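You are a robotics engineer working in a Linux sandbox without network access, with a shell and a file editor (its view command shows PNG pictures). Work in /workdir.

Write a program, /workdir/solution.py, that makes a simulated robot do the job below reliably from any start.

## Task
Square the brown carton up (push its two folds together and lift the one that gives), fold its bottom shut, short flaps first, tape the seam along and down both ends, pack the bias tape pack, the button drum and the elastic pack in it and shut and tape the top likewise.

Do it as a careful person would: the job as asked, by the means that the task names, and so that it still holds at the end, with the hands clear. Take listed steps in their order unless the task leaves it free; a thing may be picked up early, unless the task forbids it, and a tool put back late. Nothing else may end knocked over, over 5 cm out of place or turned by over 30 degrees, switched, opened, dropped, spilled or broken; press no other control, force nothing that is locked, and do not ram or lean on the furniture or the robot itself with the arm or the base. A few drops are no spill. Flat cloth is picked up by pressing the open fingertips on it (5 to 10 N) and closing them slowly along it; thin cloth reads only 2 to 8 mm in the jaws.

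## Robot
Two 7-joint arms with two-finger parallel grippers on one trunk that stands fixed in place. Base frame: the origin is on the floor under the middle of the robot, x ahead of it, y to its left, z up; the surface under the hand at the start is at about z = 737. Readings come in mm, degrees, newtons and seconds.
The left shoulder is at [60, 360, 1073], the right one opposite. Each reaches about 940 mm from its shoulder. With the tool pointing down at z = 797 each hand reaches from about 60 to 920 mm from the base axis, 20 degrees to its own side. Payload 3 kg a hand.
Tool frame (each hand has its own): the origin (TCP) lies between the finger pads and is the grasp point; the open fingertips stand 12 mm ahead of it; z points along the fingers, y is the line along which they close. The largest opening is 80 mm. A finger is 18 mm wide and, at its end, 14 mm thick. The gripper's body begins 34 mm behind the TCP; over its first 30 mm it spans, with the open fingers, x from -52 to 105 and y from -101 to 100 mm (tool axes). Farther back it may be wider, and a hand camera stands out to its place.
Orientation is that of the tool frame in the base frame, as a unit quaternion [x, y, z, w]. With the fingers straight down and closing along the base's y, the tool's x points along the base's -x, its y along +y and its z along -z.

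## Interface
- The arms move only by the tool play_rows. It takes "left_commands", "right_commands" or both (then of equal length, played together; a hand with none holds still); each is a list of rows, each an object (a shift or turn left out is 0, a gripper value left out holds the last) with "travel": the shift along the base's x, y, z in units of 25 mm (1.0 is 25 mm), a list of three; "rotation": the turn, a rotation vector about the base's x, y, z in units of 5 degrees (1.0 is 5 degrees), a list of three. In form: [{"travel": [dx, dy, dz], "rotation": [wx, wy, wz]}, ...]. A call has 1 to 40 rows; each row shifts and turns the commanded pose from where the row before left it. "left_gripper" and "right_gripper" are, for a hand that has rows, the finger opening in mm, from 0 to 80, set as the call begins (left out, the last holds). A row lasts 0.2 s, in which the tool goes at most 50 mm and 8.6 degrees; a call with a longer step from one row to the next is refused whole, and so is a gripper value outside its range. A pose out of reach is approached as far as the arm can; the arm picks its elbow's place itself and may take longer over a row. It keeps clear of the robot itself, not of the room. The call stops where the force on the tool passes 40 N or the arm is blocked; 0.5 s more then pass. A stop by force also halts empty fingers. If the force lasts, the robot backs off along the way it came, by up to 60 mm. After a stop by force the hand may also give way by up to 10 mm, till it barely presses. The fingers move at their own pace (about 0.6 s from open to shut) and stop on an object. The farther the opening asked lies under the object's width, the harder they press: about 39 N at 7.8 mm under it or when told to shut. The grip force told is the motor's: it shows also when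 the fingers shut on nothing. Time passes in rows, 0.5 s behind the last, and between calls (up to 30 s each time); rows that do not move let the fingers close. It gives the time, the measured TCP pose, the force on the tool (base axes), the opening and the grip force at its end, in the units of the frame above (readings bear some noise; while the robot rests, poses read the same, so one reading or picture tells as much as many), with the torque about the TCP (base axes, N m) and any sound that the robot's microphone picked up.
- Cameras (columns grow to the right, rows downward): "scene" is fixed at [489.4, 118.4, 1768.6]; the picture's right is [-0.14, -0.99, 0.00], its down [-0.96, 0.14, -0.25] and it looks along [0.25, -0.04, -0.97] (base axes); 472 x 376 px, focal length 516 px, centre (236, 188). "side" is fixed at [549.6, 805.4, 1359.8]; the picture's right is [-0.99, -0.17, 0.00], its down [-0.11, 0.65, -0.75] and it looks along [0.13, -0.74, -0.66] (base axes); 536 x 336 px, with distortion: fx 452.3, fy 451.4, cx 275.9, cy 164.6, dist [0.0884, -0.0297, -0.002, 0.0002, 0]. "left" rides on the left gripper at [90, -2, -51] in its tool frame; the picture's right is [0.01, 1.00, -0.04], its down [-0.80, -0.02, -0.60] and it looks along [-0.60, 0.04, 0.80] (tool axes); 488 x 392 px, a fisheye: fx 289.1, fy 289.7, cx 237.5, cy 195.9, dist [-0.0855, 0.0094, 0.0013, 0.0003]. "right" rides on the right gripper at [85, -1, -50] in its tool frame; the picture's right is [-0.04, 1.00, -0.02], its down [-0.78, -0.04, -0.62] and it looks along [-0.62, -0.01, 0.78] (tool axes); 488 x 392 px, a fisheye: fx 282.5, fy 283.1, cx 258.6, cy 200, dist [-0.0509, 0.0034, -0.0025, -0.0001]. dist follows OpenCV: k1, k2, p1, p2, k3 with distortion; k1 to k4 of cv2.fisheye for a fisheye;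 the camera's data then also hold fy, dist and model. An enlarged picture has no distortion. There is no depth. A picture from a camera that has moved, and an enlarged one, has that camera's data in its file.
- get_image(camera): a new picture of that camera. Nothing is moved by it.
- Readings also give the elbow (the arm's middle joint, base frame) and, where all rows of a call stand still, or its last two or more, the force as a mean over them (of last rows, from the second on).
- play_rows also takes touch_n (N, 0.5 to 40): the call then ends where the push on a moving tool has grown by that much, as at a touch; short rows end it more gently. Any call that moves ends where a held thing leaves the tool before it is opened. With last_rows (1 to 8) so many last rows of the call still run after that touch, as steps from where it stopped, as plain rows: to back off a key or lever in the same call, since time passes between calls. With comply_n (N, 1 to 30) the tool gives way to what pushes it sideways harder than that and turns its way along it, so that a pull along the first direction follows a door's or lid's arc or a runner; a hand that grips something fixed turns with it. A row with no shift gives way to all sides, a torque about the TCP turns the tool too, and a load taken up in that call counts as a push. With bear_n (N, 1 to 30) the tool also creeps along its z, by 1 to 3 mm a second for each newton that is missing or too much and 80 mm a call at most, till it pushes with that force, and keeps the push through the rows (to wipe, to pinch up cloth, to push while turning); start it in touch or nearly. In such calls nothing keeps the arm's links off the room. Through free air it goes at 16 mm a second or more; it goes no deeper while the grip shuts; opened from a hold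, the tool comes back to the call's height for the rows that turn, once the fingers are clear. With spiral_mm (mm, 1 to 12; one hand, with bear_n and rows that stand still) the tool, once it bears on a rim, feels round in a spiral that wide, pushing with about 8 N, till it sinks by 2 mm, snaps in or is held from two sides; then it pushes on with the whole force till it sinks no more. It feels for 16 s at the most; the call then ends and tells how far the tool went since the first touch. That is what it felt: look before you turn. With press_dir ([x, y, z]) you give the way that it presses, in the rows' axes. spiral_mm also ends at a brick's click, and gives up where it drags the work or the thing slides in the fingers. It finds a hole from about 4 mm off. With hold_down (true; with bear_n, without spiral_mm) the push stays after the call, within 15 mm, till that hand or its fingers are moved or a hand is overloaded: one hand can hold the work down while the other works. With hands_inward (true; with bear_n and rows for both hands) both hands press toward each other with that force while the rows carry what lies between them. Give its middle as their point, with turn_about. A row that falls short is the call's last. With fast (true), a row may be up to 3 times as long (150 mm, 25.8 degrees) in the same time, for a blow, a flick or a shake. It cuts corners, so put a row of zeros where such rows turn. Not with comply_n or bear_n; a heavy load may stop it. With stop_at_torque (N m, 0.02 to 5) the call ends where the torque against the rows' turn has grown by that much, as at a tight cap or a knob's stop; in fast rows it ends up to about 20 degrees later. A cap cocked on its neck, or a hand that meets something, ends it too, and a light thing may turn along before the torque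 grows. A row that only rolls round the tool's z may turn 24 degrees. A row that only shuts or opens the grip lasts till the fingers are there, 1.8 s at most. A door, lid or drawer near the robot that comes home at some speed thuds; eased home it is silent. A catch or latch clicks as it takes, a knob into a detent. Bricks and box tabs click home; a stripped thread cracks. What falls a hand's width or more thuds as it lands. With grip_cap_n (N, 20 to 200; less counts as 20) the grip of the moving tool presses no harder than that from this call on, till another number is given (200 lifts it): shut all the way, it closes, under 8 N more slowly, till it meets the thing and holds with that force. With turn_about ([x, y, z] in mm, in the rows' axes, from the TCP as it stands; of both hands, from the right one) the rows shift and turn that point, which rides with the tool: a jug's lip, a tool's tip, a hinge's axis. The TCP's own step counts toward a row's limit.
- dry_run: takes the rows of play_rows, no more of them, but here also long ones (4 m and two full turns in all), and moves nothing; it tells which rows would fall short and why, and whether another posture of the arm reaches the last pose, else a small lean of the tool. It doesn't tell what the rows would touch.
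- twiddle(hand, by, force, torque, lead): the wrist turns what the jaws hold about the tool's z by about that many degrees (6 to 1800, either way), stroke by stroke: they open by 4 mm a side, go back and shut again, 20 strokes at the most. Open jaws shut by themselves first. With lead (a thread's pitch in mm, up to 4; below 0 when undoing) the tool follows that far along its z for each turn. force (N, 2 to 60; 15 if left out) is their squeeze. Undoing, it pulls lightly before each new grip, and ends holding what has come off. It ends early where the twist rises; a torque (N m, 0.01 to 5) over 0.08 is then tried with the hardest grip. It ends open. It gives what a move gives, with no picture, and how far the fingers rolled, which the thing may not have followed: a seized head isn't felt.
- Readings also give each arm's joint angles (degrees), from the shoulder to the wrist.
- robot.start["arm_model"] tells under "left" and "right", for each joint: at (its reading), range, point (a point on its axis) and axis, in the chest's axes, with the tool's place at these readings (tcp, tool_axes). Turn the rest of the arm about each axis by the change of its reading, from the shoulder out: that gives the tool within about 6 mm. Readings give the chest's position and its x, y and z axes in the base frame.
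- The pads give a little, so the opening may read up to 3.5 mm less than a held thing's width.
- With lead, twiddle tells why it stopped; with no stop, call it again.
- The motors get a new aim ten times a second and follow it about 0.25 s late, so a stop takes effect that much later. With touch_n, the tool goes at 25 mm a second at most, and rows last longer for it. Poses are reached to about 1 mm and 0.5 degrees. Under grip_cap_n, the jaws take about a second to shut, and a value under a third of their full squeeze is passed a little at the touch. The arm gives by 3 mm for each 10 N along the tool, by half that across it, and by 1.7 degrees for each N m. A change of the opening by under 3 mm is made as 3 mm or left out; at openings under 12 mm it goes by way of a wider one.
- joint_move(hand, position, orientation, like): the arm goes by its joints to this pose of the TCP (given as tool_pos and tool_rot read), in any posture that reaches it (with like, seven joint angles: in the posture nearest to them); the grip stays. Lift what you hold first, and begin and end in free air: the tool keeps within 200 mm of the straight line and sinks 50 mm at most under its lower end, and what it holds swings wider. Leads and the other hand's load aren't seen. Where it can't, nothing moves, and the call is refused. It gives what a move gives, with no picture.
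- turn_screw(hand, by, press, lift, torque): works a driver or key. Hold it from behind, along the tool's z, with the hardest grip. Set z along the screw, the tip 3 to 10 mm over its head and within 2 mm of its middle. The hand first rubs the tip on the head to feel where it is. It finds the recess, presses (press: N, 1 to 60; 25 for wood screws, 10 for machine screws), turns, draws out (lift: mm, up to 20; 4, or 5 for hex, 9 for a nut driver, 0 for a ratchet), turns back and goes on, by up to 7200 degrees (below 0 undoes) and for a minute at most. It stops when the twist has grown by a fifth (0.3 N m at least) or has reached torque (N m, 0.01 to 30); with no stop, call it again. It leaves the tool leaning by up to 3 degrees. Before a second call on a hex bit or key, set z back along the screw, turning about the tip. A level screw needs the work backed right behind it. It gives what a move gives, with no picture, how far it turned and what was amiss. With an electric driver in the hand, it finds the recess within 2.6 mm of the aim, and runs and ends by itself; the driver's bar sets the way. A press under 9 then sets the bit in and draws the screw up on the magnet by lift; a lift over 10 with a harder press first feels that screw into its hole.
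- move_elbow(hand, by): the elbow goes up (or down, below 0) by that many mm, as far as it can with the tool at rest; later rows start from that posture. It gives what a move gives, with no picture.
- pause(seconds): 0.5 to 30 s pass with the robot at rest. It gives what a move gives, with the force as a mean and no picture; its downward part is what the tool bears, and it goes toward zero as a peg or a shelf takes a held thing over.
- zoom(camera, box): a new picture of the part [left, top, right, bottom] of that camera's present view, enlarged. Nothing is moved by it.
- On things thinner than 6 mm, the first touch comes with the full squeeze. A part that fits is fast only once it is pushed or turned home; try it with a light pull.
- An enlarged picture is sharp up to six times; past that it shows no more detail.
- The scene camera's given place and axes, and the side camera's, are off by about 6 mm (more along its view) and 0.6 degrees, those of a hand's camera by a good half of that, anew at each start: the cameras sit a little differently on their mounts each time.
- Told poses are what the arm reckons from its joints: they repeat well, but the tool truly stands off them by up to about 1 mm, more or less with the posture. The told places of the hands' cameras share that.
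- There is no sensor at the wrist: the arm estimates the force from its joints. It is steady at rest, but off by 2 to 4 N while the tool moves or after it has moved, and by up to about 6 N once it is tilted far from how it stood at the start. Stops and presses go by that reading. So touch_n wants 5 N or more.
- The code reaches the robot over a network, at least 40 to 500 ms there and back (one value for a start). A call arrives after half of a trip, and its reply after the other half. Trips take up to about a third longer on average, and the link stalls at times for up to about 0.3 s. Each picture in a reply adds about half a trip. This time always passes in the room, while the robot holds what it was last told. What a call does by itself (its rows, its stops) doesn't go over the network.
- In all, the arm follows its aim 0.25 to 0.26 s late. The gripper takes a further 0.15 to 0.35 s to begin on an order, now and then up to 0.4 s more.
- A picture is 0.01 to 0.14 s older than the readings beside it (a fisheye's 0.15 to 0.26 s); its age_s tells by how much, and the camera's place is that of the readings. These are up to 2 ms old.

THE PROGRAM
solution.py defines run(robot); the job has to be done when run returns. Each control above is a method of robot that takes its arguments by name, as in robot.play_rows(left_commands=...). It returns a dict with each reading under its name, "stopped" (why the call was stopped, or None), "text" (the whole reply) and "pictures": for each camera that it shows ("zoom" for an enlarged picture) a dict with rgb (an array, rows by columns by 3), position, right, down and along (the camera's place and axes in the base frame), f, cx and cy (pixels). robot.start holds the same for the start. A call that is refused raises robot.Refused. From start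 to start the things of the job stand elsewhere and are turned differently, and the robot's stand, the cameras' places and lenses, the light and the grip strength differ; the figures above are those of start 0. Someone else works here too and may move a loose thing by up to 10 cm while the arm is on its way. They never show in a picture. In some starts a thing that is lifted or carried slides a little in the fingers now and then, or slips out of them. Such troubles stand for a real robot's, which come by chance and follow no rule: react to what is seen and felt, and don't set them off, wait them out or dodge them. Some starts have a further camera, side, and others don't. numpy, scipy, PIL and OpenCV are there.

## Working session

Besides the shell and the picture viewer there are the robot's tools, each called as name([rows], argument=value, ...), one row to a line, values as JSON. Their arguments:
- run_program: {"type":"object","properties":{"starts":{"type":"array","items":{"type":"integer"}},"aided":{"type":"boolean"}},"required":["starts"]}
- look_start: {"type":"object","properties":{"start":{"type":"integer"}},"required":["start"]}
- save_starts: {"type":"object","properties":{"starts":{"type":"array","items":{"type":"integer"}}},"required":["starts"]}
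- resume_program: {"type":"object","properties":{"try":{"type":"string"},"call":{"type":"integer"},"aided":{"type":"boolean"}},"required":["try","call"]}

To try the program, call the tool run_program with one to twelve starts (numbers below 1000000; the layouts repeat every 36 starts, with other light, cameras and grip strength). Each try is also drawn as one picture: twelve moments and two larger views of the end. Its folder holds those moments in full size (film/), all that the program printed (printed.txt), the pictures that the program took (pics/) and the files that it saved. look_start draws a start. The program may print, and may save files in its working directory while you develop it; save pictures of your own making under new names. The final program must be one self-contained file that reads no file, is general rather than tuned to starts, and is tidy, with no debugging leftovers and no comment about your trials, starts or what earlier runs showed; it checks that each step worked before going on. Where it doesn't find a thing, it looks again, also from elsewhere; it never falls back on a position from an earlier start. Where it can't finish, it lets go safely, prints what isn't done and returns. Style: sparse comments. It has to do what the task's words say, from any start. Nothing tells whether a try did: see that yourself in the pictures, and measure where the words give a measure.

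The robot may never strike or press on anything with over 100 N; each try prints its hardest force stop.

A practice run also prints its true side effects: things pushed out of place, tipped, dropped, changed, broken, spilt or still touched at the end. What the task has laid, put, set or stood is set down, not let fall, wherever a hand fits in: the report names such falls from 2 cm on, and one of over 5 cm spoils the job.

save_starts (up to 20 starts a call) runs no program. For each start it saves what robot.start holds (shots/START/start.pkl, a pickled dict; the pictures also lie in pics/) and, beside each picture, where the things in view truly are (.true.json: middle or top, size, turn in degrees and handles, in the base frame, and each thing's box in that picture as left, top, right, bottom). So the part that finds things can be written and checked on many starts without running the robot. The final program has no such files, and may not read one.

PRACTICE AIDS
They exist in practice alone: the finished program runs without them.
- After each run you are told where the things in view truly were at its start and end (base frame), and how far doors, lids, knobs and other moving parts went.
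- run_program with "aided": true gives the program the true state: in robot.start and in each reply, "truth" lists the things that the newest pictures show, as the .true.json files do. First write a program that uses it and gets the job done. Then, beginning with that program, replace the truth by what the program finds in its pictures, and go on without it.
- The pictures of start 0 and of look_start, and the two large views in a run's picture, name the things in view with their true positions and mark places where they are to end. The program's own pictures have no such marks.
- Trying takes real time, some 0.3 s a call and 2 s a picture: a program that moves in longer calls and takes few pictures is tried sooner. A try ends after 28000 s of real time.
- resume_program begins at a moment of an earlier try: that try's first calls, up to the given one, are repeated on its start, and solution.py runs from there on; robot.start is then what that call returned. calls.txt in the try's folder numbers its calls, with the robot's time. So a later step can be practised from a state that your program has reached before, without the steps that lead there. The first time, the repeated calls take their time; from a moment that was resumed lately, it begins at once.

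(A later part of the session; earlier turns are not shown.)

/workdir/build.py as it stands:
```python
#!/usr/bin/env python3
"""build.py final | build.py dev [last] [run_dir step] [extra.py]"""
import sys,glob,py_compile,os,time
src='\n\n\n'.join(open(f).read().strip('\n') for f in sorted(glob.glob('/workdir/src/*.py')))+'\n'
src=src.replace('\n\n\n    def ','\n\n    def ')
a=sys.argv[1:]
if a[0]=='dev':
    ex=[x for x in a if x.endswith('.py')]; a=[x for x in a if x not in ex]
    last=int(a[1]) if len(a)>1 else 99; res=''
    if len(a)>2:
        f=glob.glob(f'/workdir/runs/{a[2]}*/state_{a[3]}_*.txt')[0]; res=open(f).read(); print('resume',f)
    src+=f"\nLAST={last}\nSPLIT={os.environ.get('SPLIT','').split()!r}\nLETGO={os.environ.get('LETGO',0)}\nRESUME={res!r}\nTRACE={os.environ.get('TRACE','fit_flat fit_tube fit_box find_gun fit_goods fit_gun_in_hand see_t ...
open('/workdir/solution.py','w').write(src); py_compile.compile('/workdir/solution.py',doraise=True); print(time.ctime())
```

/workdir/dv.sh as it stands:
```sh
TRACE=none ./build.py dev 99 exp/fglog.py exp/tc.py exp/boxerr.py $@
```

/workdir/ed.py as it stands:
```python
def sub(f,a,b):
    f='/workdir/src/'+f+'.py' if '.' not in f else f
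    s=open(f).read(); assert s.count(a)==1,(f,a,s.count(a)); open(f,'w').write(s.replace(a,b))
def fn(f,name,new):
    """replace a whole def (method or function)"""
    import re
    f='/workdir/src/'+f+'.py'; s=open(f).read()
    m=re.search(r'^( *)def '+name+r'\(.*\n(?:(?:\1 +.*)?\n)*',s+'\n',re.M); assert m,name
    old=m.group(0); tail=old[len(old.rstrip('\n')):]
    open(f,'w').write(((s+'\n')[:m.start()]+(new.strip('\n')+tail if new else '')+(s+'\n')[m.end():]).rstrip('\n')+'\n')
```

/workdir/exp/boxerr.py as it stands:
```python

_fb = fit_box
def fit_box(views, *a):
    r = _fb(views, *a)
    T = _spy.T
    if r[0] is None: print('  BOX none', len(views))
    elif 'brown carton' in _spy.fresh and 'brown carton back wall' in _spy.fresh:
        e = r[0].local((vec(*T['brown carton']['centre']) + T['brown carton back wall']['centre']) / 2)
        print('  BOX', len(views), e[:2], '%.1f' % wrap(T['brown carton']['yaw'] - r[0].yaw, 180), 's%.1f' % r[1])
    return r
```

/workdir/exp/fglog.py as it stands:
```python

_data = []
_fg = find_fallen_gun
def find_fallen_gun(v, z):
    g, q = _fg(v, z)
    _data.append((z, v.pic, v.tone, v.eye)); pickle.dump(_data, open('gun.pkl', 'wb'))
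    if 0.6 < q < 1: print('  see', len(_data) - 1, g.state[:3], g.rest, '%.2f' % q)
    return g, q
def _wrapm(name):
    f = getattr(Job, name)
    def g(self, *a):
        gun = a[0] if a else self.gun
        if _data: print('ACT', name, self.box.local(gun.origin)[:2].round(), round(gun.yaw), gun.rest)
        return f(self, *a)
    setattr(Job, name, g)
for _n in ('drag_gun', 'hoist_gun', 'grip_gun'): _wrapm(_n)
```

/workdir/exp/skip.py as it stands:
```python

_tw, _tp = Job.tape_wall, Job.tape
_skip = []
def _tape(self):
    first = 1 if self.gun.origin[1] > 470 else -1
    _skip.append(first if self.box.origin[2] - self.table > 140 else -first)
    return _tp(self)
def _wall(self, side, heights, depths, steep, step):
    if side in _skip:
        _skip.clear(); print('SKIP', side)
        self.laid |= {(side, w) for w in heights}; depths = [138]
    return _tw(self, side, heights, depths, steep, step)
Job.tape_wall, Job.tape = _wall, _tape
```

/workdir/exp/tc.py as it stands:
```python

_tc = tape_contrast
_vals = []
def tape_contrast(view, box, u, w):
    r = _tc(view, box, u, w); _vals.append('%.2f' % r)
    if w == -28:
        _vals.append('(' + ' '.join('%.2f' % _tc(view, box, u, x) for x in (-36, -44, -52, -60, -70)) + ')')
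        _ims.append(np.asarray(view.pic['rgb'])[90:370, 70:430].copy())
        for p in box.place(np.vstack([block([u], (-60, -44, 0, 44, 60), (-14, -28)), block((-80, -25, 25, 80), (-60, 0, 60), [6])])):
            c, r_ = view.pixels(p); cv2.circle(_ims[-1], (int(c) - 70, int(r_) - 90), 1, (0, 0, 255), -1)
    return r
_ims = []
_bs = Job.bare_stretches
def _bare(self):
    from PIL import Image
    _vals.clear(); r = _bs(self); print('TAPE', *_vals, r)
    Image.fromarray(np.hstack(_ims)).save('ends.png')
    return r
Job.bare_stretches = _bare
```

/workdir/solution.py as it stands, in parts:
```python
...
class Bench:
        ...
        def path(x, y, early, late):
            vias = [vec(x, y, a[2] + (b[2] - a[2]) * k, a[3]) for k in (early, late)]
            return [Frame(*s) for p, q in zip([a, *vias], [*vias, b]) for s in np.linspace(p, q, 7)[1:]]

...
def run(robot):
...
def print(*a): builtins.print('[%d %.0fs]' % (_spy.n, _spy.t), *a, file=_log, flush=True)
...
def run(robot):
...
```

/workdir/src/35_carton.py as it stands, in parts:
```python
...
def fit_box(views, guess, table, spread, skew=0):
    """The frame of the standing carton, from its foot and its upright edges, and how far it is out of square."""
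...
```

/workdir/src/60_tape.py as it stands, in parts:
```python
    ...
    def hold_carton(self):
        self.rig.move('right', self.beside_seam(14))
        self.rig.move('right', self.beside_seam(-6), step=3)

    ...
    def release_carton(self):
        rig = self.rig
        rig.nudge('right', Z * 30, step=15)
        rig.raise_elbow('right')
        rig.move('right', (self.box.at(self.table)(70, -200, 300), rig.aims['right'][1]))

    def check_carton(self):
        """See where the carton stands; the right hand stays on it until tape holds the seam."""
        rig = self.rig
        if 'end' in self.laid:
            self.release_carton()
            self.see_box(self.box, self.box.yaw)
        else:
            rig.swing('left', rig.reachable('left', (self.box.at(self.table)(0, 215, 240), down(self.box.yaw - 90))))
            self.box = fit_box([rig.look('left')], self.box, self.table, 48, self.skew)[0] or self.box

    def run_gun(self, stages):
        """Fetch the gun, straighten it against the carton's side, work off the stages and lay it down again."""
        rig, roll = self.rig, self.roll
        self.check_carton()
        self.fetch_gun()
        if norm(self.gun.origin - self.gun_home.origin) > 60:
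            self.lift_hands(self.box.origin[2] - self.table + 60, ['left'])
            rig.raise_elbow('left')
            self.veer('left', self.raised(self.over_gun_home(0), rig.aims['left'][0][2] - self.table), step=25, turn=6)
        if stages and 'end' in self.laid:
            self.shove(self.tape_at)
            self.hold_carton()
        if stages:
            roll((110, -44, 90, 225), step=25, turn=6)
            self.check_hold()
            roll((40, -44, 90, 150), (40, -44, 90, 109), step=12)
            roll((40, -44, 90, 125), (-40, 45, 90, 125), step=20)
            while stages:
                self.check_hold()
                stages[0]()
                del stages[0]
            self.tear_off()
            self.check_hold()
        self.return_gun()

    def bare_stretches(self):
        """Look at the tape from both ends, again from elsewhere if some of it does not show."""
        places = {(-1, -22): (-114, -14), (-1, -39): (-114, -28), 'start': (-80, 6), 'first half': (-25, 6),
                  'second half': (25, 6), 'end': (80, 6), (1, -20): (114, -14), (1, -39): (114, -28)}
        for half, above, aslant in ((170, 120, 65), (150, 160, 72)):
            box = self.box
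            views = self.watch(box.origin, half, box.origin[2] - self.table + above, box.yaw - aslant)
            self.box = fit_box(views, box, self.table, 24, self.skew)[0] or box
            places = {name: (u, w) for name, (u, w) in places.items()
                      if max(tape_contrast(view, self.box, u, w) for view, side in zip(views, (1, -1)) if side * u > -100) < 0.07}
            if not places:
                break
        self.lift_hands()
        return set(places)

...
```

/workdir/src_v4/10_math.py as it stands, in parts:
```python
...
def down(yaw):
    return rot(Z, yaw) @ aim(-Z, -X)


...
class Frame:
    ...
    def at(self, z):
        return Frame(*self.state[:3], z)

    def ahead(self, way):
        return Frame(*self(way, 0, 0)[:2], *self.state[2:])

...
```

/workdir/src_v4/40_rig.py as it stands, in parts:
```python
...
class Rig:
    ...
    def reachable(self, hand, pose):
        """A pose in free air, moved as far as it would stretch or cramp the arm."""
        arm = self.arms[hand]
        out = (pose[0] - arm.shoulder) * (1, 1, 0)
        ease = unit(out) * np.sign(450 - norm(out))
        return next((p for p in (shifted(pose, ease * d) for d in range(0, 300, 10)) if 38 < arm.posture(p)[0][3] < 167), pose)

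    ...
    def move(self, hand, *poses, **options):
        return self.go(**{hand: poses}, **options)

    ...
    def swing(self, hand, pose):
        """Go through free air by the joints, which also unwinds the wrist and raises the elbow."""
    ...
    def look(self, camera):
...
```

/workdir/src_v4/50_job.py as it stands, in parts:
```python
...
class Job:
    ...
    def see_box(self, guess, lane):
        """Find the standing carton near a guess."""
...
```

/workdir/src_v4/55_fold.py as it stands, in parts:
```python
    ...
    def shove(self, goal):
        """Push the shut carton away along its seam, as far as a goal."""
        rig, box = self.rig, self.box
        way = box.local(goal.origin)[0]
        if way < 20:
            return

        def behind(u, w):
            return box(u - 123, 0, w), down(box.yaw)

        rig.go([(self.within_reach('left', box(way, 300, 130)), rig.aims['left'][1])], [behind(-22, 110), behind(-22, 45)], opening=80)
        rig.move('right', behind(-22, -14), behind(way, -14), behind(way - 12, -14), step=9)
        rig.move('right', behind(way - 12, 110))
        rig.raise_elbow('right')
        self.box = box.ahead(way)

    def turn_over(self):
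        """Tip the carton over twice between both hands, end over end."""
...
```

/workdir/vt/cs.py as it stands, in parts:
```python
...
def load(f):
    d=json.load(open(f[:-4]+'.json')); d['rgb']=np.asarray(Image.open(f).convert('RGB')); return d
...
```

run_program(starts=[210,211], aided=true)

```text
start 210: the program ran to its end; ended at 1376 s after 676 calls; force stops 0; side effects: none; picture: runs/109_start210/film.png
truly, at the start (base frame, mm): brown carton middle [697.0, 199.0, 747.0], turned -103.0 degrees; bias tape pack middle [670.0, -254.0, 771.0], turned -35.0 degrees; brown carton inside top [653.0, 209.0, 824.0], turned -103.0 degrees; button drum middle [598.0, -179.0, 771.0], turned 90.0 degrees; elastic pack middle [730.0, -205.0, 770.0], turned 116.0 degrees; brown carton left bottom flap middle [622.0, 252.0, 754.0], turned to 0.0 degrees (shut 90.0, open 0.0); brown carton left wall middle [705.0, 233.0, 754.0], turned to 2.0 degrees (shut 90.0, open 0.0); brown carton front bottom flap middle [610.0, 219.0, 747.0], turned to 0.0 degrees (shut 90.0, open 0.0); order board middle [678.0, -231.0, 751.0], turned -85.0 degrees; brown carton left top flap middle [787.0, 214.0, 754.0], turned to 0.0 degrees (shut 90.0, open 0.0); brown carton front top flap middle [783.0, 179.0, 747.0], turned to 0.0 degrees (shut 90.0, open 0.0); brown carton back bottom flap middle [577.0, 73.0, 756.0], turned to 0.0 degrees (shut 90.0, open 0.0); brown carton back wall middle [663.0, 53.0, 756.0], turned to 178.0 degrees (shut 90.0, open 0.0); brown carton right bottom flap middle [573.0, 37.0, 750.0], turned to -0.0 degrees (shut 90.0, open 0.0); small yellow t-shirt middle [672.0, -466.0, 798.0], its own corners (two of the hem, then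 the upper outer ends) [[678.0, -545.0, 767.0], [668.0, -473.0, 767.0], [769.0, -415.0, 767.0], [596.0, -522.0, 767.0]], the middle of its top edge [693.0, -381.0, 771.0], 20% lying open; brown carton right wall middle [656.0, 18.0, 750.0], turned to 2.0 degrees (shut 90.0, open 0.0)
truly, at the end (base frame, mm): brown carton middle [405.0, -10.0, 798.0], turned -174.0 degrees; bias tape pack middle [393.0, 46.0, 764.0], turned 97.0 degrees; brown carton inside top [396.0, 66.0, 753.0], turned -174.0 degrees; button drum middle [387.0, 109.0, 764.0], turned -89.0 degrees; elastic pack middle [394.0, 47.0, 794.0], turned -83.0 degrees; brown carton left top flap middle [466.0, 73.0, 845.0], turned to 89.7 degrees (shut 90.0, open 0.0); brown carton right top flap middle [319.0, 59.0, 845.0], turned to 89.7 degrees (shut 90.0, open 0.0); brown carton back top flap middle [385.0, 104.0, 849.0], turned to 89.9 degrees (shut 90.0, open 0.0); brown carton front top flap middle [400.0, 28.0, 848.0], turned to 90.0 degrees (shut 90.0, open 0.0); brown carton left wall middle [504.0, 79.0, 798.0], turned to 87.5 degrees (shut 90.0, open 0.0); brown carton right wall middle [282.0, 54.0, 798.0], turned to 87.5 degrees (shut 90.0, open 0.0); brown carton back wall middle [381.0, 142.0, 798.0], turned to 92.5 degrees (shut 90.0, open 0.0); brown carton left bottom flap middle [466.0, 73.0, 751.0], turned to 89.7 degrees (shut 90.0, open 0.0); brown carton back bottom flap middle [385.0, 104.0, 747.0], turned to 90.0 degrees (shut 90.0, open 0.0); brown carton front bottom flap middle [400.0, 28.0, 747.0], turned to 90.0 degrees (shut 90.0, open 0.0)
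truly, parts that move: brown carton left bottom flap turns from 90 (shut) to 0 (open) degrees: 0 at the start, 0 to 99.6 on the way, 89.7 at the end; brown carton left wall turns from 90 (shut) to 0 (open) degrees: 2 at the start, 2 to 91 on the way, 87.5 at the end; brown carton front bottom flap turns from 90 (shut) to 0 (open) degrees: 0 at the start, 0 to 90.3 on the way, 90 at the end; brown carton left top flap turns from 90 (shut) to 0 (open) degrees: 0 at the start, 0 to 90.4 on the way, 89.7 at the end; brown carton front top flap turns from 90 (shut) to 0 (open) degrees: 0 at the start, -2.5 to 90.3 on the way, 90 at the end; brown carton back bottom flap turns from 90 (shut) to 0 (open) degrees: 0 at the start, 0 to 90.3 on the way, 90 at the end; brown carton back wall turns from 90 (shut) to 0 (open) degrees: 178 at the start, 89 to 178 on the way, 92.5 at the end; brown carton right bottom flap turns from 90 (shut) to 0 (open) degrees: -0 at the start, -0 to 90.3 on the way, 89.7 at the end

start 211: the program ran to its end; ended at 1032 s after 499 calls; force stops 0; side effects: none; picture: runs/109_start211/film.png
truly, at the start (base frame, mm): bias tape pack middle [682.0, -168.0, 777.0], turned -65.0 degrees; brown carton inside top [719.0, 264.0, 828.0], turned -158.0 degrees; button drum middle [716.0, -51.0, 777.0], turned -135.0 degrees; elastic pack middle [785.0, -120.0, 776.0], turned -49.0 degrees; order board middle [718.0, -119.0, 755.0], turned -135.0 degrees; brown carton right top flap middle [595.0, 75.0, 754.0], turned to -0.0 degrees (shut 90.0, open 0.0); brown carton back top flap middle [629.0, 85.0, 760.0], turned to 0.0 degrees (shut 90.0, open 0.0); brown carton back bottom flap middle [564.0, 250.0, 760.0],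 turned to 0.0 degrees (shut 90.0, open 0.0); brown carton right bottom flap middle [532.0, 233.0, 754.0], turned to -0.0 degrees (shut 90.0, open 0.0); brown carton front bottom flap middle [703.0, 305.0, 751.0], turned to 0.0 degrees (shut 90.0, open 0.0); brown carton left bottom flap middle [737.0, 315.0, 758.0], turned to 0.0 degrees (shut 90.0, open 0.0); brown carton right wall middle [564.0, 154.0, 754.0], turned to 2.0 degrees (shut 90.0, open 0.0); brown carton back wall middle [596.0, 167.0, 760.0], turned to 178.0 degrees (shut 90.0, open 0.0)
truly, at the end (base frame, mm): brown carton middle [450.0, -6.0, 802.0], turned -167.0 degrees; bias tape pack middle [431.0, 45.0, 769.0], turned 104.0 degrees; brown carton inside top [432.0, 69.0, 757.0], turned -167.0 degrees; button drum middle [420.0, 110.0, 769.0], turned 58.0 degrees; brown carton right top flap middle [357.0, 53.0, 849.0], turned to 89.9 degrees (shut 90.0, open 0.0); brown carton left top flap middle [501.0, 83.0, 849.0], turned to 89.9 degrees (shut 90.0, open 0.0); brown carton front top flap middle [441.0, 31.0, 852.0], turned to 90.2 degrees (shut 90.0, open 0.0); brown carton back top flap middle [417.0, 105.0, 852.0], turned to 90.2 degrees (shut 90.0, open 0.0); brown carton right wall middle [320.0, 43.0, 802.0], turned to 87.4 degrees (shut 90.0, open 0.0); brown carton left wall middle [538.0, 94.0, 802.0], turned to 87.4 degrees (shut 90.0, open 0.0); brown carton back wall middle [409.0, 142.0, 802.0], turned to 92.6 degrees (shut 90.0, open 0.0); brown carton right bottom flap middle [357.0, 53.0, 755.0], turned to 89.7 degrees (shut 90.0, open 0.0); brown carton left bottom flap middle [501.0, 83.0, 755.0], turned to 89.7 degrees (shut 90.0, open 0.0); brown carton front bottom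 flap middle [441.0, 31.0, 751.0], turned to 90.0 degrees (shut 90.0, open 0.0); brown carton back bottom flap middle [417.0, 105.0, 751.0], turned to 90.0 degrees (shut 90.0, open 0.0); order board middle [718.0, -119.0, 755.0], turned -135.0 degrees
truly, parts that move: brown carton right top flap turns from 90 (shut) to 0 (open) degrees: -0 at the start, -0.1 to 99.7 on the way, 89.9 at the end; brown carton back top flap turns from 90 (shut) to 0 (open) degrees: 0 at the start, -90.7 to 90.3 on the way, 90.2 at the end; brown carton back bottom flap turns from 90 (shut) to 0 (open) degrees: 0 at the start, 0 to 90.3 on the way, 90 at the end; brown carton right bottom flap turns from 90 (shut) to 0 (open) degrees: -0 at the start, -0 to 90.5 on the way, 89.7 at the end; brown carton front bottom flap turns from 90 (shut) to 0 (open) degrees: 0 at the start, 0 to 90.3 on the way, 90 at the end; brown carton left bottom flap turns from 90 (shut) to 0 (open) degrees: 0 at the start, 0 to 99.8 on the way, 89.7 at the end; brown carton right wall turns from 90 (shut) to 0 (open) degrees: 2 at the start, 2 to 90.4 on the way, 87.4 at the end; brown carton back wall turns from 90 (shut) to 0 (open) degrees: 178 at the start, 89.6 to 178 on the way, 92.6 at the end
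```

```bash
cd /workdir && grep -h "TAPE\|FAILED\|SKIP\|stopped\|ACT\|END" runs/109_*/log.txt | sed -E 's/ \([-0-9. ]+\)//g' | cut -c1-170
```

```text
[117 256s] SKIP -1
[174 358s] TAPE -0.02 -0.01 0.44 0.45 0.44 0.48 0.45 0.42 0.46 0.35 0.50 0.50 -0.02 0.01 {(-1, -39), (-1, -22)}
[196 410s] Taping stopped: the tape gun has left its place in the fingers
[215 440s] ACT grip_gun [254. 171.] 6 plate
[271 546s] >> return_gun heard: thud | stopped in row 7 (left hand): the held thing left the tool
[272 547s] Taping stopped: stopped in row 7 (left hand): the held thing left the tool; the commanded pose is now the measured one
[291 577s] ACT grip_gun [399.  69.] 72 plate
[311 620s] TAPE 0.46 0.46 0.43 0.37 0.43 0.47 0.44 0.46 0.46 0.39 0.51 0.50 set()
[457 945s] ACT grip_gun [273. 249.] -2 plate
[497 1026s] SKIP 1
[524 1074s] TAPE 0.43 0.39 0.45 0.41 0.44 0.45 0.44 0.40 0.41 0.32 -0.00 0.00 -0.00 -0.00 {(1, -39), (1, -20)}
[534 1089s] ACT grip_gun [429. 267.] -2 plate
[546 1125s] Taping stopped: the tape gun has left its place in the fingers
[565 1156s] ACT grip_gun [230. 245.] 10 plate
[574 1179s] >> roll stopped in row 21 (left hand): the held thing left the tool
[575 1180s] Taping stopped: stopped in row 21 (left hand): the held thing left the tool; the commanded pose is now the measured one
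[589 1204s] ACT drag_gun [157.  94.] 12 plate
[607 1242s] ACT grip_gun [218. 218.] 11 plate
[676 1376s] TAPE 0.41 0.41 0.46 0.34 0.45 0.43 0.44 0.35 0.44 0.29 0.44 0.41 set()
[676 1376s] END real 1880 s
[154 319s] SKIP 1
[180 365s] TAPE 0.43 0.41 0.42 0.41 0.45 0.40 0.46 0.28 0.48 0.29 -0.02 -0.01 -0.00 -0.00 {(1, -39), (1, -20)}
[202 415s] Taping stopped: the tape gun has left its place in the fingers
[221 447s] ACT grip_gun [295. 265.] -6 plate
[287 573s] TAPE 0.44 0.44 0.38 0.36 0.41 0.42 0.43 0.32 0.46 0.31 0.54 0.54 set()
[432 901s] ACT grip_gun [271. 354.] -16 plate
[446 935s] SKIP -1
[499 1032s] TAPE 0.41 0.04 0.43 0.43 0.46 0.39 0.43 0.32 0.46 0.27 0.49 0.49 0.18 set()
[499 1032s] END real 1447 s
```

```bash
cd /workdir && f(){ sed -n "/^$2 /,/^$3 /p" runs/$1/moves.txt | sed -E 's/ W[0-9?]+ B\[.*\] (flat|box)/ /; s/ #.*//' | cut -c1-150; echo; }; f 109_start211 190 202; f 109_start210 192 196; f 109_start210 542 546; f 109_start211 118 128
```

```text
190 fetch_gun get_image left
191 reach_handle L 719,512,827 F0,2,4 w56 R 489,-151,1048 F-1,-1,-4 w80  429,72,876 y17 t90 
192 reach_handle L 720,513,782 F-2,-1,3 w56 R 489,-151,1048 F-1,-1,-3 w80  429,72,876 y17 t90 
193 grip_gun L 720,513,782 F-2,-1,2 w30 R 489,-151,1048 F-1,-1,-3 w80  429,72,876 y17 t90 
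194 grip_gun L 736,508,782 F-0,-0,2 w30 R 489,-151,1048 F-1,-0,-3 w80  429,72,876 y17 t90 
195 grip_gun L 736,507,782 F-2,0,5 w22 R 489,-151,1048 F-1,-1,-3 w80  429,72,876 y17 t90 
196 grip_gun L 718,513,882 F-2,-2,-6 w22 R 489,-151,1048 F-1,-0,-4 w80  429,72,876 y17 t90 
197 shove L 444,395,1052 F-0,1,1 w80 R 291,22,967 F-0,-1,0 w80  429,72,876 y17 t90 
198 shove L 445,395,1052 F-1,-0,0 w80 R 418,67,909 F-0,-0,-3 w80  542,120,876 y22 t90 
199 shove L 445,395,1052 F-0,-1,-0 w80 R 418,67,1032 F1,1,-2 w80  542,120,876 y22 t90 
200 hold_carton L 444,395,1052 F-2,-1,0 w80 R 592,70,957 F0,-0,1 w80  542,120,876 y22 t90 
201 hold_carton L 444,395,1052 F-2,-1,-0 w80 R 593,71,943 F-1,-3,13 w80  542,120,876 y22 t90 
202 roll L 542,355,1050 F-5,0,2 w80 R 593,71,943 F-1,-3,13 w80  542,120,876 y22 t90 

192 shove L 464,394,1049 F2,0,-3 w80 R 418,69,905 F2,-2,1 w80  544,111,872 y19 t90 
193 shove L 464,394,1049 F2,-0,-2 w80 R 418,69,1030 F3,-2,2 w80  544,111,872 y19 t90 
194 hold_carton L 464,394,1049 F2,-0,-2 w80 R 593,62,954 F2,-1,1 w80  544,111,872 y19 t90 
195 hold_carton L 464,394,1050 F2,-0,-2 w80 R 592,61,939 F-3,-5,16 w80  545,111,872 y19 t90 
196 roll L 558,349,1048 F3,-3,-4 w80 R 593,61,939 F-3,-5,16 w80  545,111,872 y19 t90 

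542 shove L 494,389,974 F3,-1,-3 w80 R 418,68,832 F3,-1,1 w79  550,90,798 y-171 t90 
543 shove L 494,389,974 F2,-0,-3 w80 R 418,68,956 F2,-2,1 w79  550,90,798 y-171 t90 
544 hold_carton L 493,389,974 F2,0,-2 w80 R 591,46,881 F1,-1,-1 w79  550,90,798 y-171 t90 
545 hold_carton L 493,389,974 F2,-0,-1 w80 R 592,47,865 F2,-3,10 w80  550,90,798 y-171 t90 
546 roll L 584,334,973 F4,-3,-4 w80 R 592,47,865 F3,-3,10 w80  550,90,798 y-171 t90 

118 grip_gun L 736,505,783 F-4,1,2 w30 R 597,119,943 F-3,-4,13 w80  556,104,876 y14 t90 
119 grip_gun L 735,505,783 F1,-1,2 w22 R 597,119,943 F-3,-5,13 w80  556,104,876 y14 t90 
120 grip_gun L 718,511,883 F-1,-0,-4 w22 R 597,119,942 F-3,-5,13 w80  556,104,876 y14 t90 
121 roll L 577,346,1050 F-3,-0,-2 w22 R 597,119,943 F-3,-5,13 w80  556,104,876 y14 t90 
123 check_hold get_image left
124 roll L 539,216,1050 F-3,3,-2 w22 R 597,119,943 F-2,-4,12 w80  556,104,876 y14 t90 
125 roll L 457,211,1139 F-4,1,-3 w22 R 597,119,943 F-2,-5,13 w80  556,104,876 y14 t90 
127 check_hold get_image left
128 roll L 384,65,1054 F-3,-2,-2 w22 R 597,119,943 F-3,-4,14 w80  556,104,876 y14 t90 
```

```bash
cd /workdir && grep -l "def shove" src/*.py && cat > e1.py <<'E'
from ed import *
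sub('55_fold', '''[behind(-22, 110), behind(-22, 45)], opening=80)
        rig.move('right', behind(-22, -14), behind(way, -14), behind(way - 12, -14), step=9)''', '''[behind(-22, 110), behind(-22, 45)])
        rig.move('right', behind(-22, -14), behind(way, -14), behind(way - 12, -14), opening=80, step=9)''')
sub('55_fold', 'along its seam, as far as a goal."""', 'along its seam, as far as a goal; tells whether it had to."""')
sub('55_fold', '''        if way < 20:
            return
''', '''        if way < 20:
            return False
''')
sub('55_fold', '''        self.box = box.ahead(way)
''', '''        self.box = box.ahead(way)
        return True
''')
fn('60_tape', 'check_carton', '''    def glance(self, hand, aside, height):
        rig, box = self.rig, self.box
        rig.swing(hand, rig.reachable(hand, (box.at(self.table)(0, aside, height), down(box.yaw - 90 * np.sign(aside)))))
        self.box = fit_box([rig.look(hand)], box, self.table, 48, self.skew)[0] or box

    def check_carton(self):
        """See where the carton stands; the right hand stays on it until tape holds the seam."""
        if 'end' in self.laid:
            self.release_carton()
            self.see_box(self.box, self.box.yaw)
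        else:
            self.glance('left', 215, 240)
''')
sub('60_tape', '''            self.shove(self.tape_at)
            self.hold_carton()''', '''            if self.shove(self.tape_at):
                self.glance('right', -235, 300)
            self.hold_carton()''')
sub('60_tape', '(-114, -28)', '(-114, -34)')
sub('60_tape', '(114, -28)', '(114, -34)')
E
PYTHONPATH=$PYTHONPATH:. python3 e1.py; sed -i 's/w == -28/w == -34/; s/(-14, -28)/(-14, -34)/' exp/tc.py; grep -n "opening=" src/*.py | grep "both(\|go(\|fly(" | cut -c1-60; bash dv.sh exp/skip.py
```

```text
src/55_fold.py
src/40_rig.py:64:    def go(self, left=(), right=(), step=45
src/50_job.py:179:        rig.both(poses(frames[0], [self.ta
src/50_job.py:223:        rig.both(*((stop(207, w), lever(20
src/50_job.py:269:        rig.both(clamp(middle + Z * 70, 30
src/55_fold.py:36:        rig.both((left(0, 0, 40), right(0,
src/55_fold.py:136:        rig.both(clamp(-45, 210, -35, 25,
src/65_pack.py:166:        rig.both([rig.aims[h] for h in HA
Tue Jan  5 04:13:49 2027
```

run_program(starts=[203,211], aided=true)

```text
start 203: the program ran to its end; ended at 1099 s after 543 calls; force stops 0; side effects: none; picture: runs/110_start203/film.png
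truly, at the start (base frame, mm): bias tape pack middle [768.0, -256.0, 766.0], turned 111.0 degrees; brown carton inside top [644.0, 137.0, 819.0], turned -91.0 degrees; button drum middle [709.0, -180.0, 768.0], turned -100.0 degrees; elastic pack middle [826.0, -202.0, 765.0], turned 62.0 degrees; brown carton left bottom flap middle [604.0, 173.0, 749.0], turned to 0.0 degrees (shut 90.0, open 0.0); brown carton left wall middle [689.0, 172.0, 749.0], turned to 2.0 degrees (shut 90.0, open 0.0); brown carton front bottom flap middle [600.0, 138.0, 742.0], turned to 0.0 degrees (shut 90.0, open 0.0); brown carton left top flap middle [774.0, 171.0, 749.0], turned to 0.0 degrees (shut 90.0, open 0.0); brown carton front top flap middle [778.0, 136.0, 742.0], turned to 0.0 degrees (shut 90.0, open 0.0); red tape gun middle [769.0, 409.0, 770.0], turned -6.0 degrees; brown carton back bottom flap middle [598.0, -12.0, 751.0], turned to 0.0 degrees (shut 90.0, open 0.0); brown carton back wall middle [687.0, -13.0, 751.0], turned to 178.0 degrees (shut 90.0, open 0.0); brown carton right bottom flap middle [602.0, -47.0, 745.0], turned to -0.0 degrees (shut 90.0, open 0.0); brown carton back top flap middle [776.0, -14.0, 751.0], turned to 0.0 degrees (shut 90.0, open 0.0); brown carton right wall middle [687.0, -48.0, 745.0], turned to 2.0 degrees (shut 90.0, open 0.0); order board middle [755.0, -229.0, 746.0], turned -100.0 degrees
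truly, at the end (base frame, mm): brown carton middle [453.0, -4.0, 793.0], turned -172.0 degrees; bias tape pack middle [439.0, 50.0, 759.0], turned -79.0 degrees; button drum middle [431.0, 115.0, 760.0], turned 89.0 degrees; elastic pack middle [443.0, 54.0, 786.0], turned -81.0 degrees; brown carton left top flap middle [512.0, 81.0, 840.0], turned to 89.7 degrees (shut 90.0, open 0.0); brown carton right top flap middle [366.0, 62.0, 840.0], turned to 89.7 degrees (shut 90.0, open 0.0); brown carton back top flap middle [430.0, 109.0, 844.0], turned to 89.9 degrees (shut 90.0, open 0.0); brown carton front top flap middle [448.0, 34.0, 844.0], turned to 90.0 degrees (shut 90.0, open 0.0); brown carton right wall middle [328.0, 55.0, 793.0], turned to 87.4 degrees (shut 90.0, open 0.0); brown carton left wall middle [550.0, 88.0, 793.0], turned to 87.4 degrees (shut 90.0, open 0.0); brown carton back wall middle [425.0, 147.0, 793.0], turned to 92.6 degrees (shut 90.0, open 0.0); brown carton right bottom flap middle [366.0, 62.0, 746.0], turned to 89.7 degrees (shut 90.0, open 0.0); brown carton left bottom flap middle [512.0, 81.0, 746.0], turned to 89.7 degrees (shut 90.0, open 0.0); brown carton back bottom flap middle [430.0, 109.0, 742.0], turned to 90.0 degrees (shut 90.0, open 0.0); brown carton front bottom flap middle [448.0, 34.0, 742.0], turned to 90.0 degrees (shut 90.0, open 0.0); red tape gun middle [767.0, 413.0, 770.0], turned -5.0 degrees
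truly, parts that move: brown carton left bottom flap turns from 90 (shut) to 0 (open) degrees: 0 at the start, 0 to 99.9 on the way, 89.7 at the end; brown carton left wall turns from 90 (shut) to 0 (open) degrees: 2 at the start, 2 to 91.5 on the way, 87.4 at the end; brown carton front bottom flap turns from 90 (shut) to 0 (open) degrees: 0 at the start, -0.2 to 90.3 on the way, 90 at the end; brown carton left top flap turns from 90 (shut) to 0 (open) degrees: 0 at the start, 0 to 90.2 on the way, 89.7 at the end; brown carton front top flap turns from 90 (shut) to 0 (open) degrees: 0 at the start, -3.2 to 90.3 on the way, 90 at the end; brown carton back bottom flap turns from 90 (shut) to 0 (open) degrees: 0 at the start, 0 to 90.3 on the way, 90 at the end; brown carton back wall turns from 90 (shut) to 0 (open) degrees: 178 at the start, 88.5 to 178 on the way, 92.6 at the end; brown carton right bottom flap turns from 90 (shut) to 0 (open) degrees: -0 at the start, -0 to 90.4 on the way, 89.7 at the end

start 211: the program ran to its end; ended at 1123 s after 546 calls; force stops 0; side effects: none; picture: runs/110_start211/film.png
truly, at the start (base frame, mm): bias tape pack middle [682.0, -168.0, 777.0], turned -65.0 degrees; brown carton inside top [719.0, 264.0, 828.0], turned -158.0 degrees; button drum middle [716.0, -51.0, 777.0], turned -135.0 degrees; elastic pack middle [785.0, -120.0, 776.0], turned -49.0 degrees; order board middle [718.0, -119.0, 755.0], turned -135.0 degrees; brown carton right top flap middle [595.0, 75.0, 754.0], turned to -0.0 degrees (shut 90.0, open 0.0); brown carton back top flap middle [629.0, 85.0, 760.0], turned to 0.0 degrees (shut 90.0, open 0.0); brown carton back bottom flap middle [564.0, 250.0,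 760.0], turned to 0.0 degrees (shut 90.0, open 0.0); brown carton right bottom flap middle [532.0, 233.0, 754.0], turned to -0.0 degrees (shut 90.0, open 0.0); brown carton front bottom flap middle [703.0, 305.0, 751.0], turned to 0.0 degrees (shut 90.0, open 0.0); brown carton left bottom flap middle [737.0, 315.0, 758.0], turned to 0.0 degrees (shut 90.0, open 0.0); brown carton right wall middle [564.0, 154.0, 754.0], turned to 2.0 degrees (shut 90.0, open 0.0); brown carton back wall middle [596.0, 167.0, 760.0], turned to 178.0 degrees (shut 90.0, open 0.0)
truly, at the end (base frame, mm): brown carton middle [437.0, -8.0, 802.0], turned -171.0 degrees; bias tape pack middle [423.0, 44.0, 769.0], turned 99.0 degrees; brown carton inside top [425.0, 68.0, 757.0], turned -171.0 degrees; button drum middle [416.0, 108.0, 769.0], turned 53.0 degrees; brown carton right top flap middle [349.0, 57.0, 849.0], turned to 89.8 degrees (shut 90.0, open 0.0); brown carton left top flap middle [495.0, 77.0, 849.0], turned to 89.8 degrees (shut 90.0, open 0.0); brown carton front top flap middle [431.0, 30.0, 852.0], turned to 90.1 degrees (shut 90.0, open 0.0); brown carton back top flap middle [413.0, 105.0, 852.0], turned to 90.1 degrees (shut 90.0, open 0.0); brown carton right wall middle [312.0, 50.0, 802.0], turned to 87.4 degrees (shut 90.0, open 0.0); brown carton left wall middle [532.0, 85.0, 802.0], turned to 87.4 degrees (shut 90.0, open 0.0); brown carton back wall middle [407.0, 143.0, 802.0], turned to 92.6 degrees (shut 90.0, open 0.0); brown carton right bottom flap middle [349.0, 57.0, 755.0], turned to 89.7 degrees (shut 90.0, open 0.0); brown carton left bottom flap middle [495.0, 77.0, 755.0], turned to 89.7 degrees (shut 90.0, open 0.0); brown carton front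 bottom flap middle [431.0, 30.0, 751.0], turned to 90.0 degrees (shut 90.0, open 0.0); brown carton back bottom flap middle [413.0, 105.0, 751.0], turned to 90.0 degrees (shut 90.0, open 0.0); order board middle [718.0, -119.0, 755.0], turned -135.0 degrees
truly, parts that move: brown carton right top flap turns from 90 (shut) to 0 (open) degrees: -0 at the start, -0.1 to 99.8 on the way, 89.8 at the end; brown carton back top flap turns from 90 (shut) to 0 (open) degrees: 0 at the start, -91.3 to 90.3 on the way, 90.1 at the end; brown carton back bottom flap turns from 90 (shut) to 0 (open) degrees: 0 at the start, -0.2 to 90.3 on the way, 90 at the end; brown carton right bottom flap turns from 90 (shut) to 0 (open) degrees: -0 at the start, -0 to 90.1 on the way, 89.7 at the end; brown carton front bottom flap turns from 90 (shut) to 0 (open) degrees: 0 at the start, -0.1 to 90.3 on the way, 90 at the end; brown carton left bottom flap turns from 90 (shut) to 0 (open) degrees: 0 at the start, 0 to 99.8 on the way, 89.7 at the end; brown carton right wall turns from 90 (shut) to 0 (open) degrees: 2 at the start, 2 to 91.3 on the way, 87.4 at the end; brown carton back wall turns from 90 (shut) to 0 (open) degrees: 178 at the start, 88.7 to 178 on the way, 92.6 at the end
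```

```bash
cd /workdir && grep -h "TAPE\|FAILED\|SKIP\|stopped\|ACT\|END\|BOX 1" runs/110_*/log.txt | sed -E 's/ \([-0-9. ]+\)//g' | cut -c1-170
```

```text
[99 220s]   BOX 1 [0.3 3.1] 0.6 s2.3
[117 256s] SKIP -1
[170 350s] TAPE 0.00 0.00 0.36 0.27 0.37 0.27 0.34 0.25 0.35 0.21 0.40 0.40 0.01 0.01 {(-1, -39), (-1, -22)}
[192 391s]   BOX 1 [1.7 2.1] -0.2 s2.8
[250 500s] TAPE 0.25 0.25 0.35 0.25 0.37 0.27 0.34 0.26 0.36 0.24 0.40 0.40 set()
[391 813s]   BOX 1 [ 0.7 -0.2] 0.3 s-2.2
[435 895s] SKIP 1
[462 943s] TAPE 0.20 0.19 0.37 0.26 0.34 0.26 0.32 0.22 0.34 0.19 -0.01 0.02 -0.00 -0.00 {(1, -39), (1, -20)}
[484 987s]   BOX 1 [-0.  -0.7] -0.2 s-2.9
[543 1099s] TAPE 0.18 0.17 0.36 0.23 0.36 0.26 0.33 0.21 0.34 0.17 0.36 0.35 set()
[543 1099s] END real 1680 s
[100 222s]   BOX 1 [-2.6  0.3] 0.4 s1.1
[144 308s] SKIP 1
[170 353s] TAPE 0.43 0.43 0.43 0.41 0.43 0.40 0.47 0.29 0.48 0.29 -0.01 -0.01 0.00 0.00 {(1, -39), (1, -20)}
[192 398s]   BOX 1 [0.2 2.3] -0.4 s4.2
[251 513s] TAPE 0.44 0.42 0.41 0.38 0.43 0.42 0.45 0.33 0.47 0.30 0.54 0.52 set()
[392 833s]   BOX 1 [-1.6 -2.3] 0.4 s-2.9
[410 870s] SKIP -1
[463 964s] TAPE 0.40 0.00 0.43 0.43 0.45 0.40 0.43 0.32 0.46 0.28 0.49 0.49 0.02 {(-1, -39)}
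[485 1008s]   BOX 1 [-0.9  1.5] -0.2 s-0.7
[545 1123s] TAPE 0.41 0.33 0.43 0.43 0.45 0.38 0.45 0.32 0.45 0.26 0.50 0.47 set()
[545 1123s] END real 1763 s
```

```bash
cd /workdir && ./build.py final && cp solution.py final_v3.py && rm -rf src_v5 && cp -r src src_v5 && grep -c "open(\|truth\|pickle" solution.py; cat > chk.py <<'E'
"""chk.py RUN: montage of the two tape inspections (bottom, top) of each try of a final-build run."""
from PIL import Image, ImageDraw
import glob, os, sys, json
ds=sorted(glob.glob(f'runs/{sys.argv[1]}_*'))
W=Image.new('RGB',(8*200,(len(ds)+1)//2*200)); d=ImageDraw.Draw(W)
for k,r in enumerate(ds):
    fs=sorted(glob.glob(r+'/pics/*.png')); n=[int(os.path.basename(f).split('_')[0]) for f in fs]
    pos=lambda f: json.load(open(f[:-3]+'json'))['position']
    ps=[(fs[i],fs[i+1]) for i in range(len(fs)-1) if 'left' in fs[i] and 'right' in fs[i+1] and n[i+1]==n[i]+1 and pos(fs[i])[0]-pos(fs[i+1])[0]>300]
    if len(ps)!=2: print(r,len(ps))
    for j,f in enumerate(ps[0]+ps[-1] if ps else ()):
        x,y=((k%2)*4+j)*200,(k//2)*200
        W.paste(Image.open(f).convert('RGB').crop((120,105,395,380)).resize((200,200),Image.LANCZOS),(x,y)); d.text((x+3,y+3),r.split('start')[1]+(' bottom' if j<2 else ' top'),fill=(255,255,0))
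W.save('m.png')
E
```

```text
Tue Jan  5 04:45:03 2027
0
```

run_program(starts=[212,213,214,215,216,217,218,219,220,221,222,223])

```text
start 212: the program ran to its end; ended at 857 s after 392 calls; force stops 0; side effects: none; picture: runs/111_start212/film.png
truly, at the start (base frame, mm): brown carton middle [680.0, 265.0, 742.0], turned -70.0 degrees; bias tape pack middle [689.0, -136.0, 767.0], turned 177.0 degrees; brown carton inside top [638.0, 250.0, 819.0], turned -70.0 degrees; button drum middle [741.0, -231.0, 767.0], turned 164.0 degrees; elastic pack middle [639.0, -205.0, 766.0], turned -64.0 degrees; brown carton left bottom flap middle [588.0, 269.0, 749.0], turned to 0.0 degrees (shut 90.0, open 0.0); order board middle [684.0, -179.0, 746.0], turned 84.0 degrees; brown carton front bottom flap middle [597.0, 235.0, 742.0], turned to 0.0 degrees (shut 90.0, open 0.0); brown carton left wall middle [668.0, 298.0, 749.0], turned to 2.0 degrees (shut 90.0, open 0.0); brown carton left top flap middle [748.0, 326.0, 749.0], turned to 0.0 degrees (shut 90.0, open 0.0); red tape gun middle [684.0, 489.0, 769.0], turned 10.0 degrees; brown carton front top flap middle [764.0, 295.0, 742.0], turned to 0.0 degrees (shut 90.0, open 0.0); brown carton back bottom flap middle [647.0, 94.0, 751.0], turned to 0.0 degrees (shut 90.0, open 0.0); brown carton back wall middle [731.0, 124.0, 751.0], turned to 178.0 degrees (shut 90.0, open 0.0); small yellow t-shirt middle [821.0, -430.0, 794.0], its own corners (two of the hem, then the upper outer ends) [[824.0, -509.0, 764.0], [817.0, -437.0, 763.0], [921.0, -383.0, 763.0], [743.0, -483.0, 763.0]], the middle of its top edge [846.0, -347.0, 767.0], 21% lying open
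truly, at the end (base frame, mm): brown carton middle [428.0, -9.0, 793.0], turned -167.0 degrees; bias tape pack middle [409.0, 40.0, 759.0], turned -77.0 degrees; brown carton inside top [411.0, 65.0, 748.0], turned -167.0 degrees; button drum middle [399.0, 104.0, 760.0], turned -3.0 degrees; brown carton right top flap middle [335.0, 49.0, 840.0], turned to 89.9 degrees (shut 90.0, open 0.0); brown carton left top flap middle [480.0, 80.0, 840.0], turned to 89.9 degrees (shut 90.0, open 0.0); brown carton front top flap middle [419.0, 28.0, 843.0], turned to 90.2 degrees (shut 90.0, open 0.0); brown carton back top flap middle [396.0, 101.0, 843.0], turned to 90.2 degrees (shut 90.0, open 0.0); brown carton right wall middle [298.0, 39.0, 793.0], turned to 87.4 degrees (shut 90.0, open 0.0); brown carton left wall middle [516.0, 90.0, 793.0], turned to 87.4 degrees (shut 90.0, open 0.0); brown carton back wall middle [387.0, 139.0, 793.0], turned to 92.6 degrees (shut 90.0, open 0.0); brown carton left bottom flap middle [480.0, 80.0, 746.0], turned to 89.7 degrees (shut 90.0, open 0.0); brown carton front bottom flap middle [419.0, 28.0, 742.0], turned to 90.0 degrees (shut 90.0, open 0.0); brown carton back bottom flap middle [396.0, 101.0, 742.0], turned to 90.0 degrees (shut 90.0, open 0.0)
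truly, parts that move: brown carton left bottom flap turns from 90 (shut) to 0 (open) degrees: 0 at the start, 0 to 99.7 on the way, 89.7 at the end; brown carton front bottom flap turns from 90 (shut) to 0 (open) degrees: 0 at the start, -0.1 to 90.3 on the way, 90 at the end; brown carton left wall turns from 90 (shut) to 0 (open) degrees: 2 at the start, 2 to 90.7 on the way, 87.4 at the end; brown carton left top flap turns from 90 (shut) to 0 (open) degrees: 0 at the start, 0 to 90.7 on the way, 89.9 at the end; brown carton front top flap turns from 90 (shut) to 0 (open) degrees: 0 at the start, -2.5 to 90.3 on the way, 90.2 at the end; brown carton back bottom flap turns from 90 (shut) to 0 (open) degrees: 0 at the start, 0 to 90.3 on the way, 90 at the end; brown carton back wall turns from 90 (shut) to 0 (open) degrees: 178 at the start, 89.3 to 178 on the way, 92.6 at the end; brown carton right bottom flap turns from 90 (shut) to 0 (open) degrees: -0 at the start, -0.1 to 90.2 on the way, 89.7 at the end
Packing the button drum stopped: the fingers missed the button drum
The carton is packed and taped.

start 213: the program ran to its end; ended at 878 s after 395 calls; force stops 0; side effects: none; picture: runs/111_start213/film.png
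truly, at the start (base frame, mm): brown carton middle [665.0, 112.0, 750.0], turned -99.0 degrees; bias tape pack middle [628.0, -272.0, 774.0], turned 76.0 degrees; brown carton inside top [621.0, 119.0, 827.0], turned -99.0 degrees; button drum middle [577.0, -207.0, 773.0], turned 52.0 degrees; elastic pack middle [707.0, -229.0, 773.0], turned -104.0 degrees; brown carton left bottom flap middle [587.0, 160.0, 756.0], turned to 0.0 degrees (shut 90.0, open 0.0); brown carton front bottom flap middle [577.0, 126.0, 750.0], turned to 0.0 degrees (shut 90.0, open 0.0); brown carton left wall middle [671.0, 147.0, 756.0], turned to 2.0 degrees (shut 90.0, open 0.0); brown carton back bottom flap middle [554.0, -22.0, 759.0], turned to 0.0 degrees (shut 90.0, open 0.0); order board middle [640.0, -252.0, 753.0], turned -101.0 degrees; brown carton left top flap middle [755.0, 133.0, 756.0], turned to 0.0 degrees (shut 90.0, open 0.0); brown carton back wall middle [641.0, -36.0, 759.0], turned to 178.0 degrees (shut 90.0, open 0.0); brown carton front top flap middle [753.0, 98.0, 750.0], turned to 0.0 degrees (shut 90.0, open 0.0)
truly, at the end (base frame, mm): brown carton middle [405.0, -19.0, 801.0], turned -166.0 degrees; bias tape pack middle [389.0, 32.0, 767.0], turned -76.0 degrees; brown carton inside top [387.0, 56.0, 756.0], turned -166.0 degrees; button drum middle [373.0, 97.0, 766.0], turned -115.0 degrees; elastic pack middle [387.0, 52.0, 796.0], turned 103.0 degrees; brown carton right top flap middle [312.0, 39.0, 847.0], turned to 89.7 degrees (shut 90.0, open 0.0); brown carton left top flap middle [456.0, 71.0, 847.0], turned to 89.7 degrees (shut 90.0, open 0.0); brown carton front top flap middle [396.0, 18.0, 851.0], turned to 90.0 degrees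 (shut 90.0, open 0.0); brown carton back top flap middle [372.0, 92.0, 851.0], turned to 90.0 degrees (shut 90.0, open 0.0); brown carton left wall middle [493.0, 82.0, 801.0], turned to 87.4 degrees (shut 90.0, open 0.0); brown carton right wall middle [275.0, 29.0, 801.0], turned to 87.4 degrees (shut 90.0, open 0.0); brown carton back wall middle [363.0, 129.0, 800.0], turned to 92.6 degrees (shut 90.0, open 0.0); brown carton left bottom flap middle [456.0, 71.0, 754.0], turned to 89.7 degrees (shut 90.0, open 0.0); brown carton back bottom flap middle [372.0, 92.0, 750.0], turned to 90.0 degrees (shut 90.0, open 0.0); brown carton front bottom flap middle [396.0, 18.0, 750.0], turned to 90.0 degrees (shut 90.0, open 0.0); red tape gun middle [726.0, 432.0, 777.0], turned -1.0 degrees
truly, parts that move: brown carton left bottom flap turns from 90 (shut) to 0 (open) degrees: 0 at the start, 0 to 99.6 on the way, 89.7 at the end; brown carton front bottom flap turns from 90 (shut) to 0 (open) degrees: 0 at the start, 0 to 90.1 on the way, 90 at the end; brown carton left wall turns from 90 (shut) to 0 (open) degrees: 2 at the start, 2 to 91 on the way, 87.4 at the end; brown carton back bottom flap turns from 90 (shut) to 0 (open) degrees: 0 at the start, 0 to 90.3 on the way, 90 at the end; brown carton left top flap turns from 90 (shut) to 0 (open) degrees: 0 at the start, 0 to 90.2 on the way, 89.7 at the end; brown carton back wall turns from 90 (shut) to 0 (open) degrees: 178 at the start, 89 to 178 on the way, 92.6 at the end; brown carton front top flap turns from 90 (shut) to 0 (open) degrees: 0 at the start, -2.5 to 90.1 on the way, 90 at the end; brown carton back top flap turns from 90 (shut) to 0 (open) degrees: 0 at the start, -93.9 to 90.3 on the way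, 90 at the end
Packing the elastic pack stopped: the hand met something above the elastic pack
The carton is packed and taped.

start 214: the program ran to its end; ended at 996 s after 443 calls; force stops 1, the hardest at 40 N; side effects: none; picture: runs/111_start214/film.png
truly, at the start (base frame, mm): brown carton middle [667.0, 230.0, 750.0], turned -105.0 degrees; bias tape pack middle [673.0, -102.0, 775.0], turned -65.0 degrees; brown carton inside top [624.0, 241.0, 827.0], turned -105.0 degrees; button drum middle [702.0, -200.0, 777.0], turned -168.0 degrees; elastic pack middle [616.0, -209.0, 774.0], turned -46.0 degrees; order board middle [673.0, -150.0, 755.0], turned 91.0 degrees; brown carton left bottom flap middle [594.0, 285.0, 757.0], turned to 0.0 degrees (shut 90.0, open 0.0); brown carton front bottom flap middle [581.0, 252.0, 750.0], turned to 0.0 degrees (shut 90.0, open 0.0); brown carton back bottom flap middle [543.0, 107.0, 760.0], turned to 0.0 degrees (shut 90.0, open 0.0); brown carton right bottom flap middle [538.0, 72.0, 753.0], turned to -0.0 degrees (shut 90.0, open 0.0); small yellow t-shirt middle [740.0, -381.0, 802.0], its own corners (two of the hem, then the upper outer ends) [[745.0, -460.0, 771.0], [736.0, -388.0, 771.0], [838.0, -332.0, 771.0], [664.0, -437.0, 771.0]], the middle of its top edge [763.0, -297.0, 775.0], 21% lying open; brown carton left wall middle [676.0, 264.0, 757.0], turned to 2.0 degrees (shut 90.0, open 0.0); brown carton right wall middle [620.0, 50.0, 753.0], turned to 2.0 degrees (shut 90.0, open 0.0); brown carton back wall middle [629.0, 85.0, 760.0], turned to 178.0 degrees (shut 90.0, open 0.0); brown carton back top flap middle [715.0, 62.0, 760.0], turned to 0.0 degrees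 (shut 90.0, open 0.0); dark willow basket middle [750.0, -384.0, 789.0], turned 0.0 degrees
truly, at the end (base frame, mm): brown carton middle [441.0, -4.0, 801.0], turned -167.0 degrees; bias tape pack middle [422.0, 51.0, 767.0], turned 103.0 degrees; brown carton inside top [423.0, 71.0, 757.0], turned -167.0 degrees; button drum middle [407.0, 109.0, 769.0], turned -65.0 degrees; elastic pack middle [423.0, 53.0, 795.0], turned 103.0 degrees; brown carton left top flap middle [493.0, 85.0, 848.0], turned to 89.9 degrees (shut 90.0, open 0.0); brown carton right top flap middle [349.0, 55.0, 848.0], turned to 89.9 degrees (shut 90.0, open 0.0); brown carton back top flap middle [409.0, 107.0, 852.0], turned to 90.2 degrees (shut 90.0, open 0.0); brown carton front top flap middle [432.0, 33.0, 852.0], turned to 90.2 degrees (shut 90.0, open 0.0); brown carton left wall middle [530.0, 95.0, 801.0], turned to 87.8 degrees (shut 90.0, open 0.0); brown carton right wall middle [312.0, 45.0, 801.0], turned to 87.8 degrees (shut 90.0, open 0.0); brown carton back wall middle [401.0, 144.0, 801.0], turned to 92.2 degrees (shut 90.0, open 0.0); brown carton left bottom flap middle [493.0, 85.0, 754.0], turned to 89.7 degrees (shut 90.0, open 0.0); brown carton back bottom flap middle [409.0, 107.0, 750.0], turned to 90.0 degrees (shut 90.0, open 0.0); brown carton front bottom flap middle [432.0, 33.0, 750.0], turned to 90.0 degrees (shut 90.0, open 0.0)
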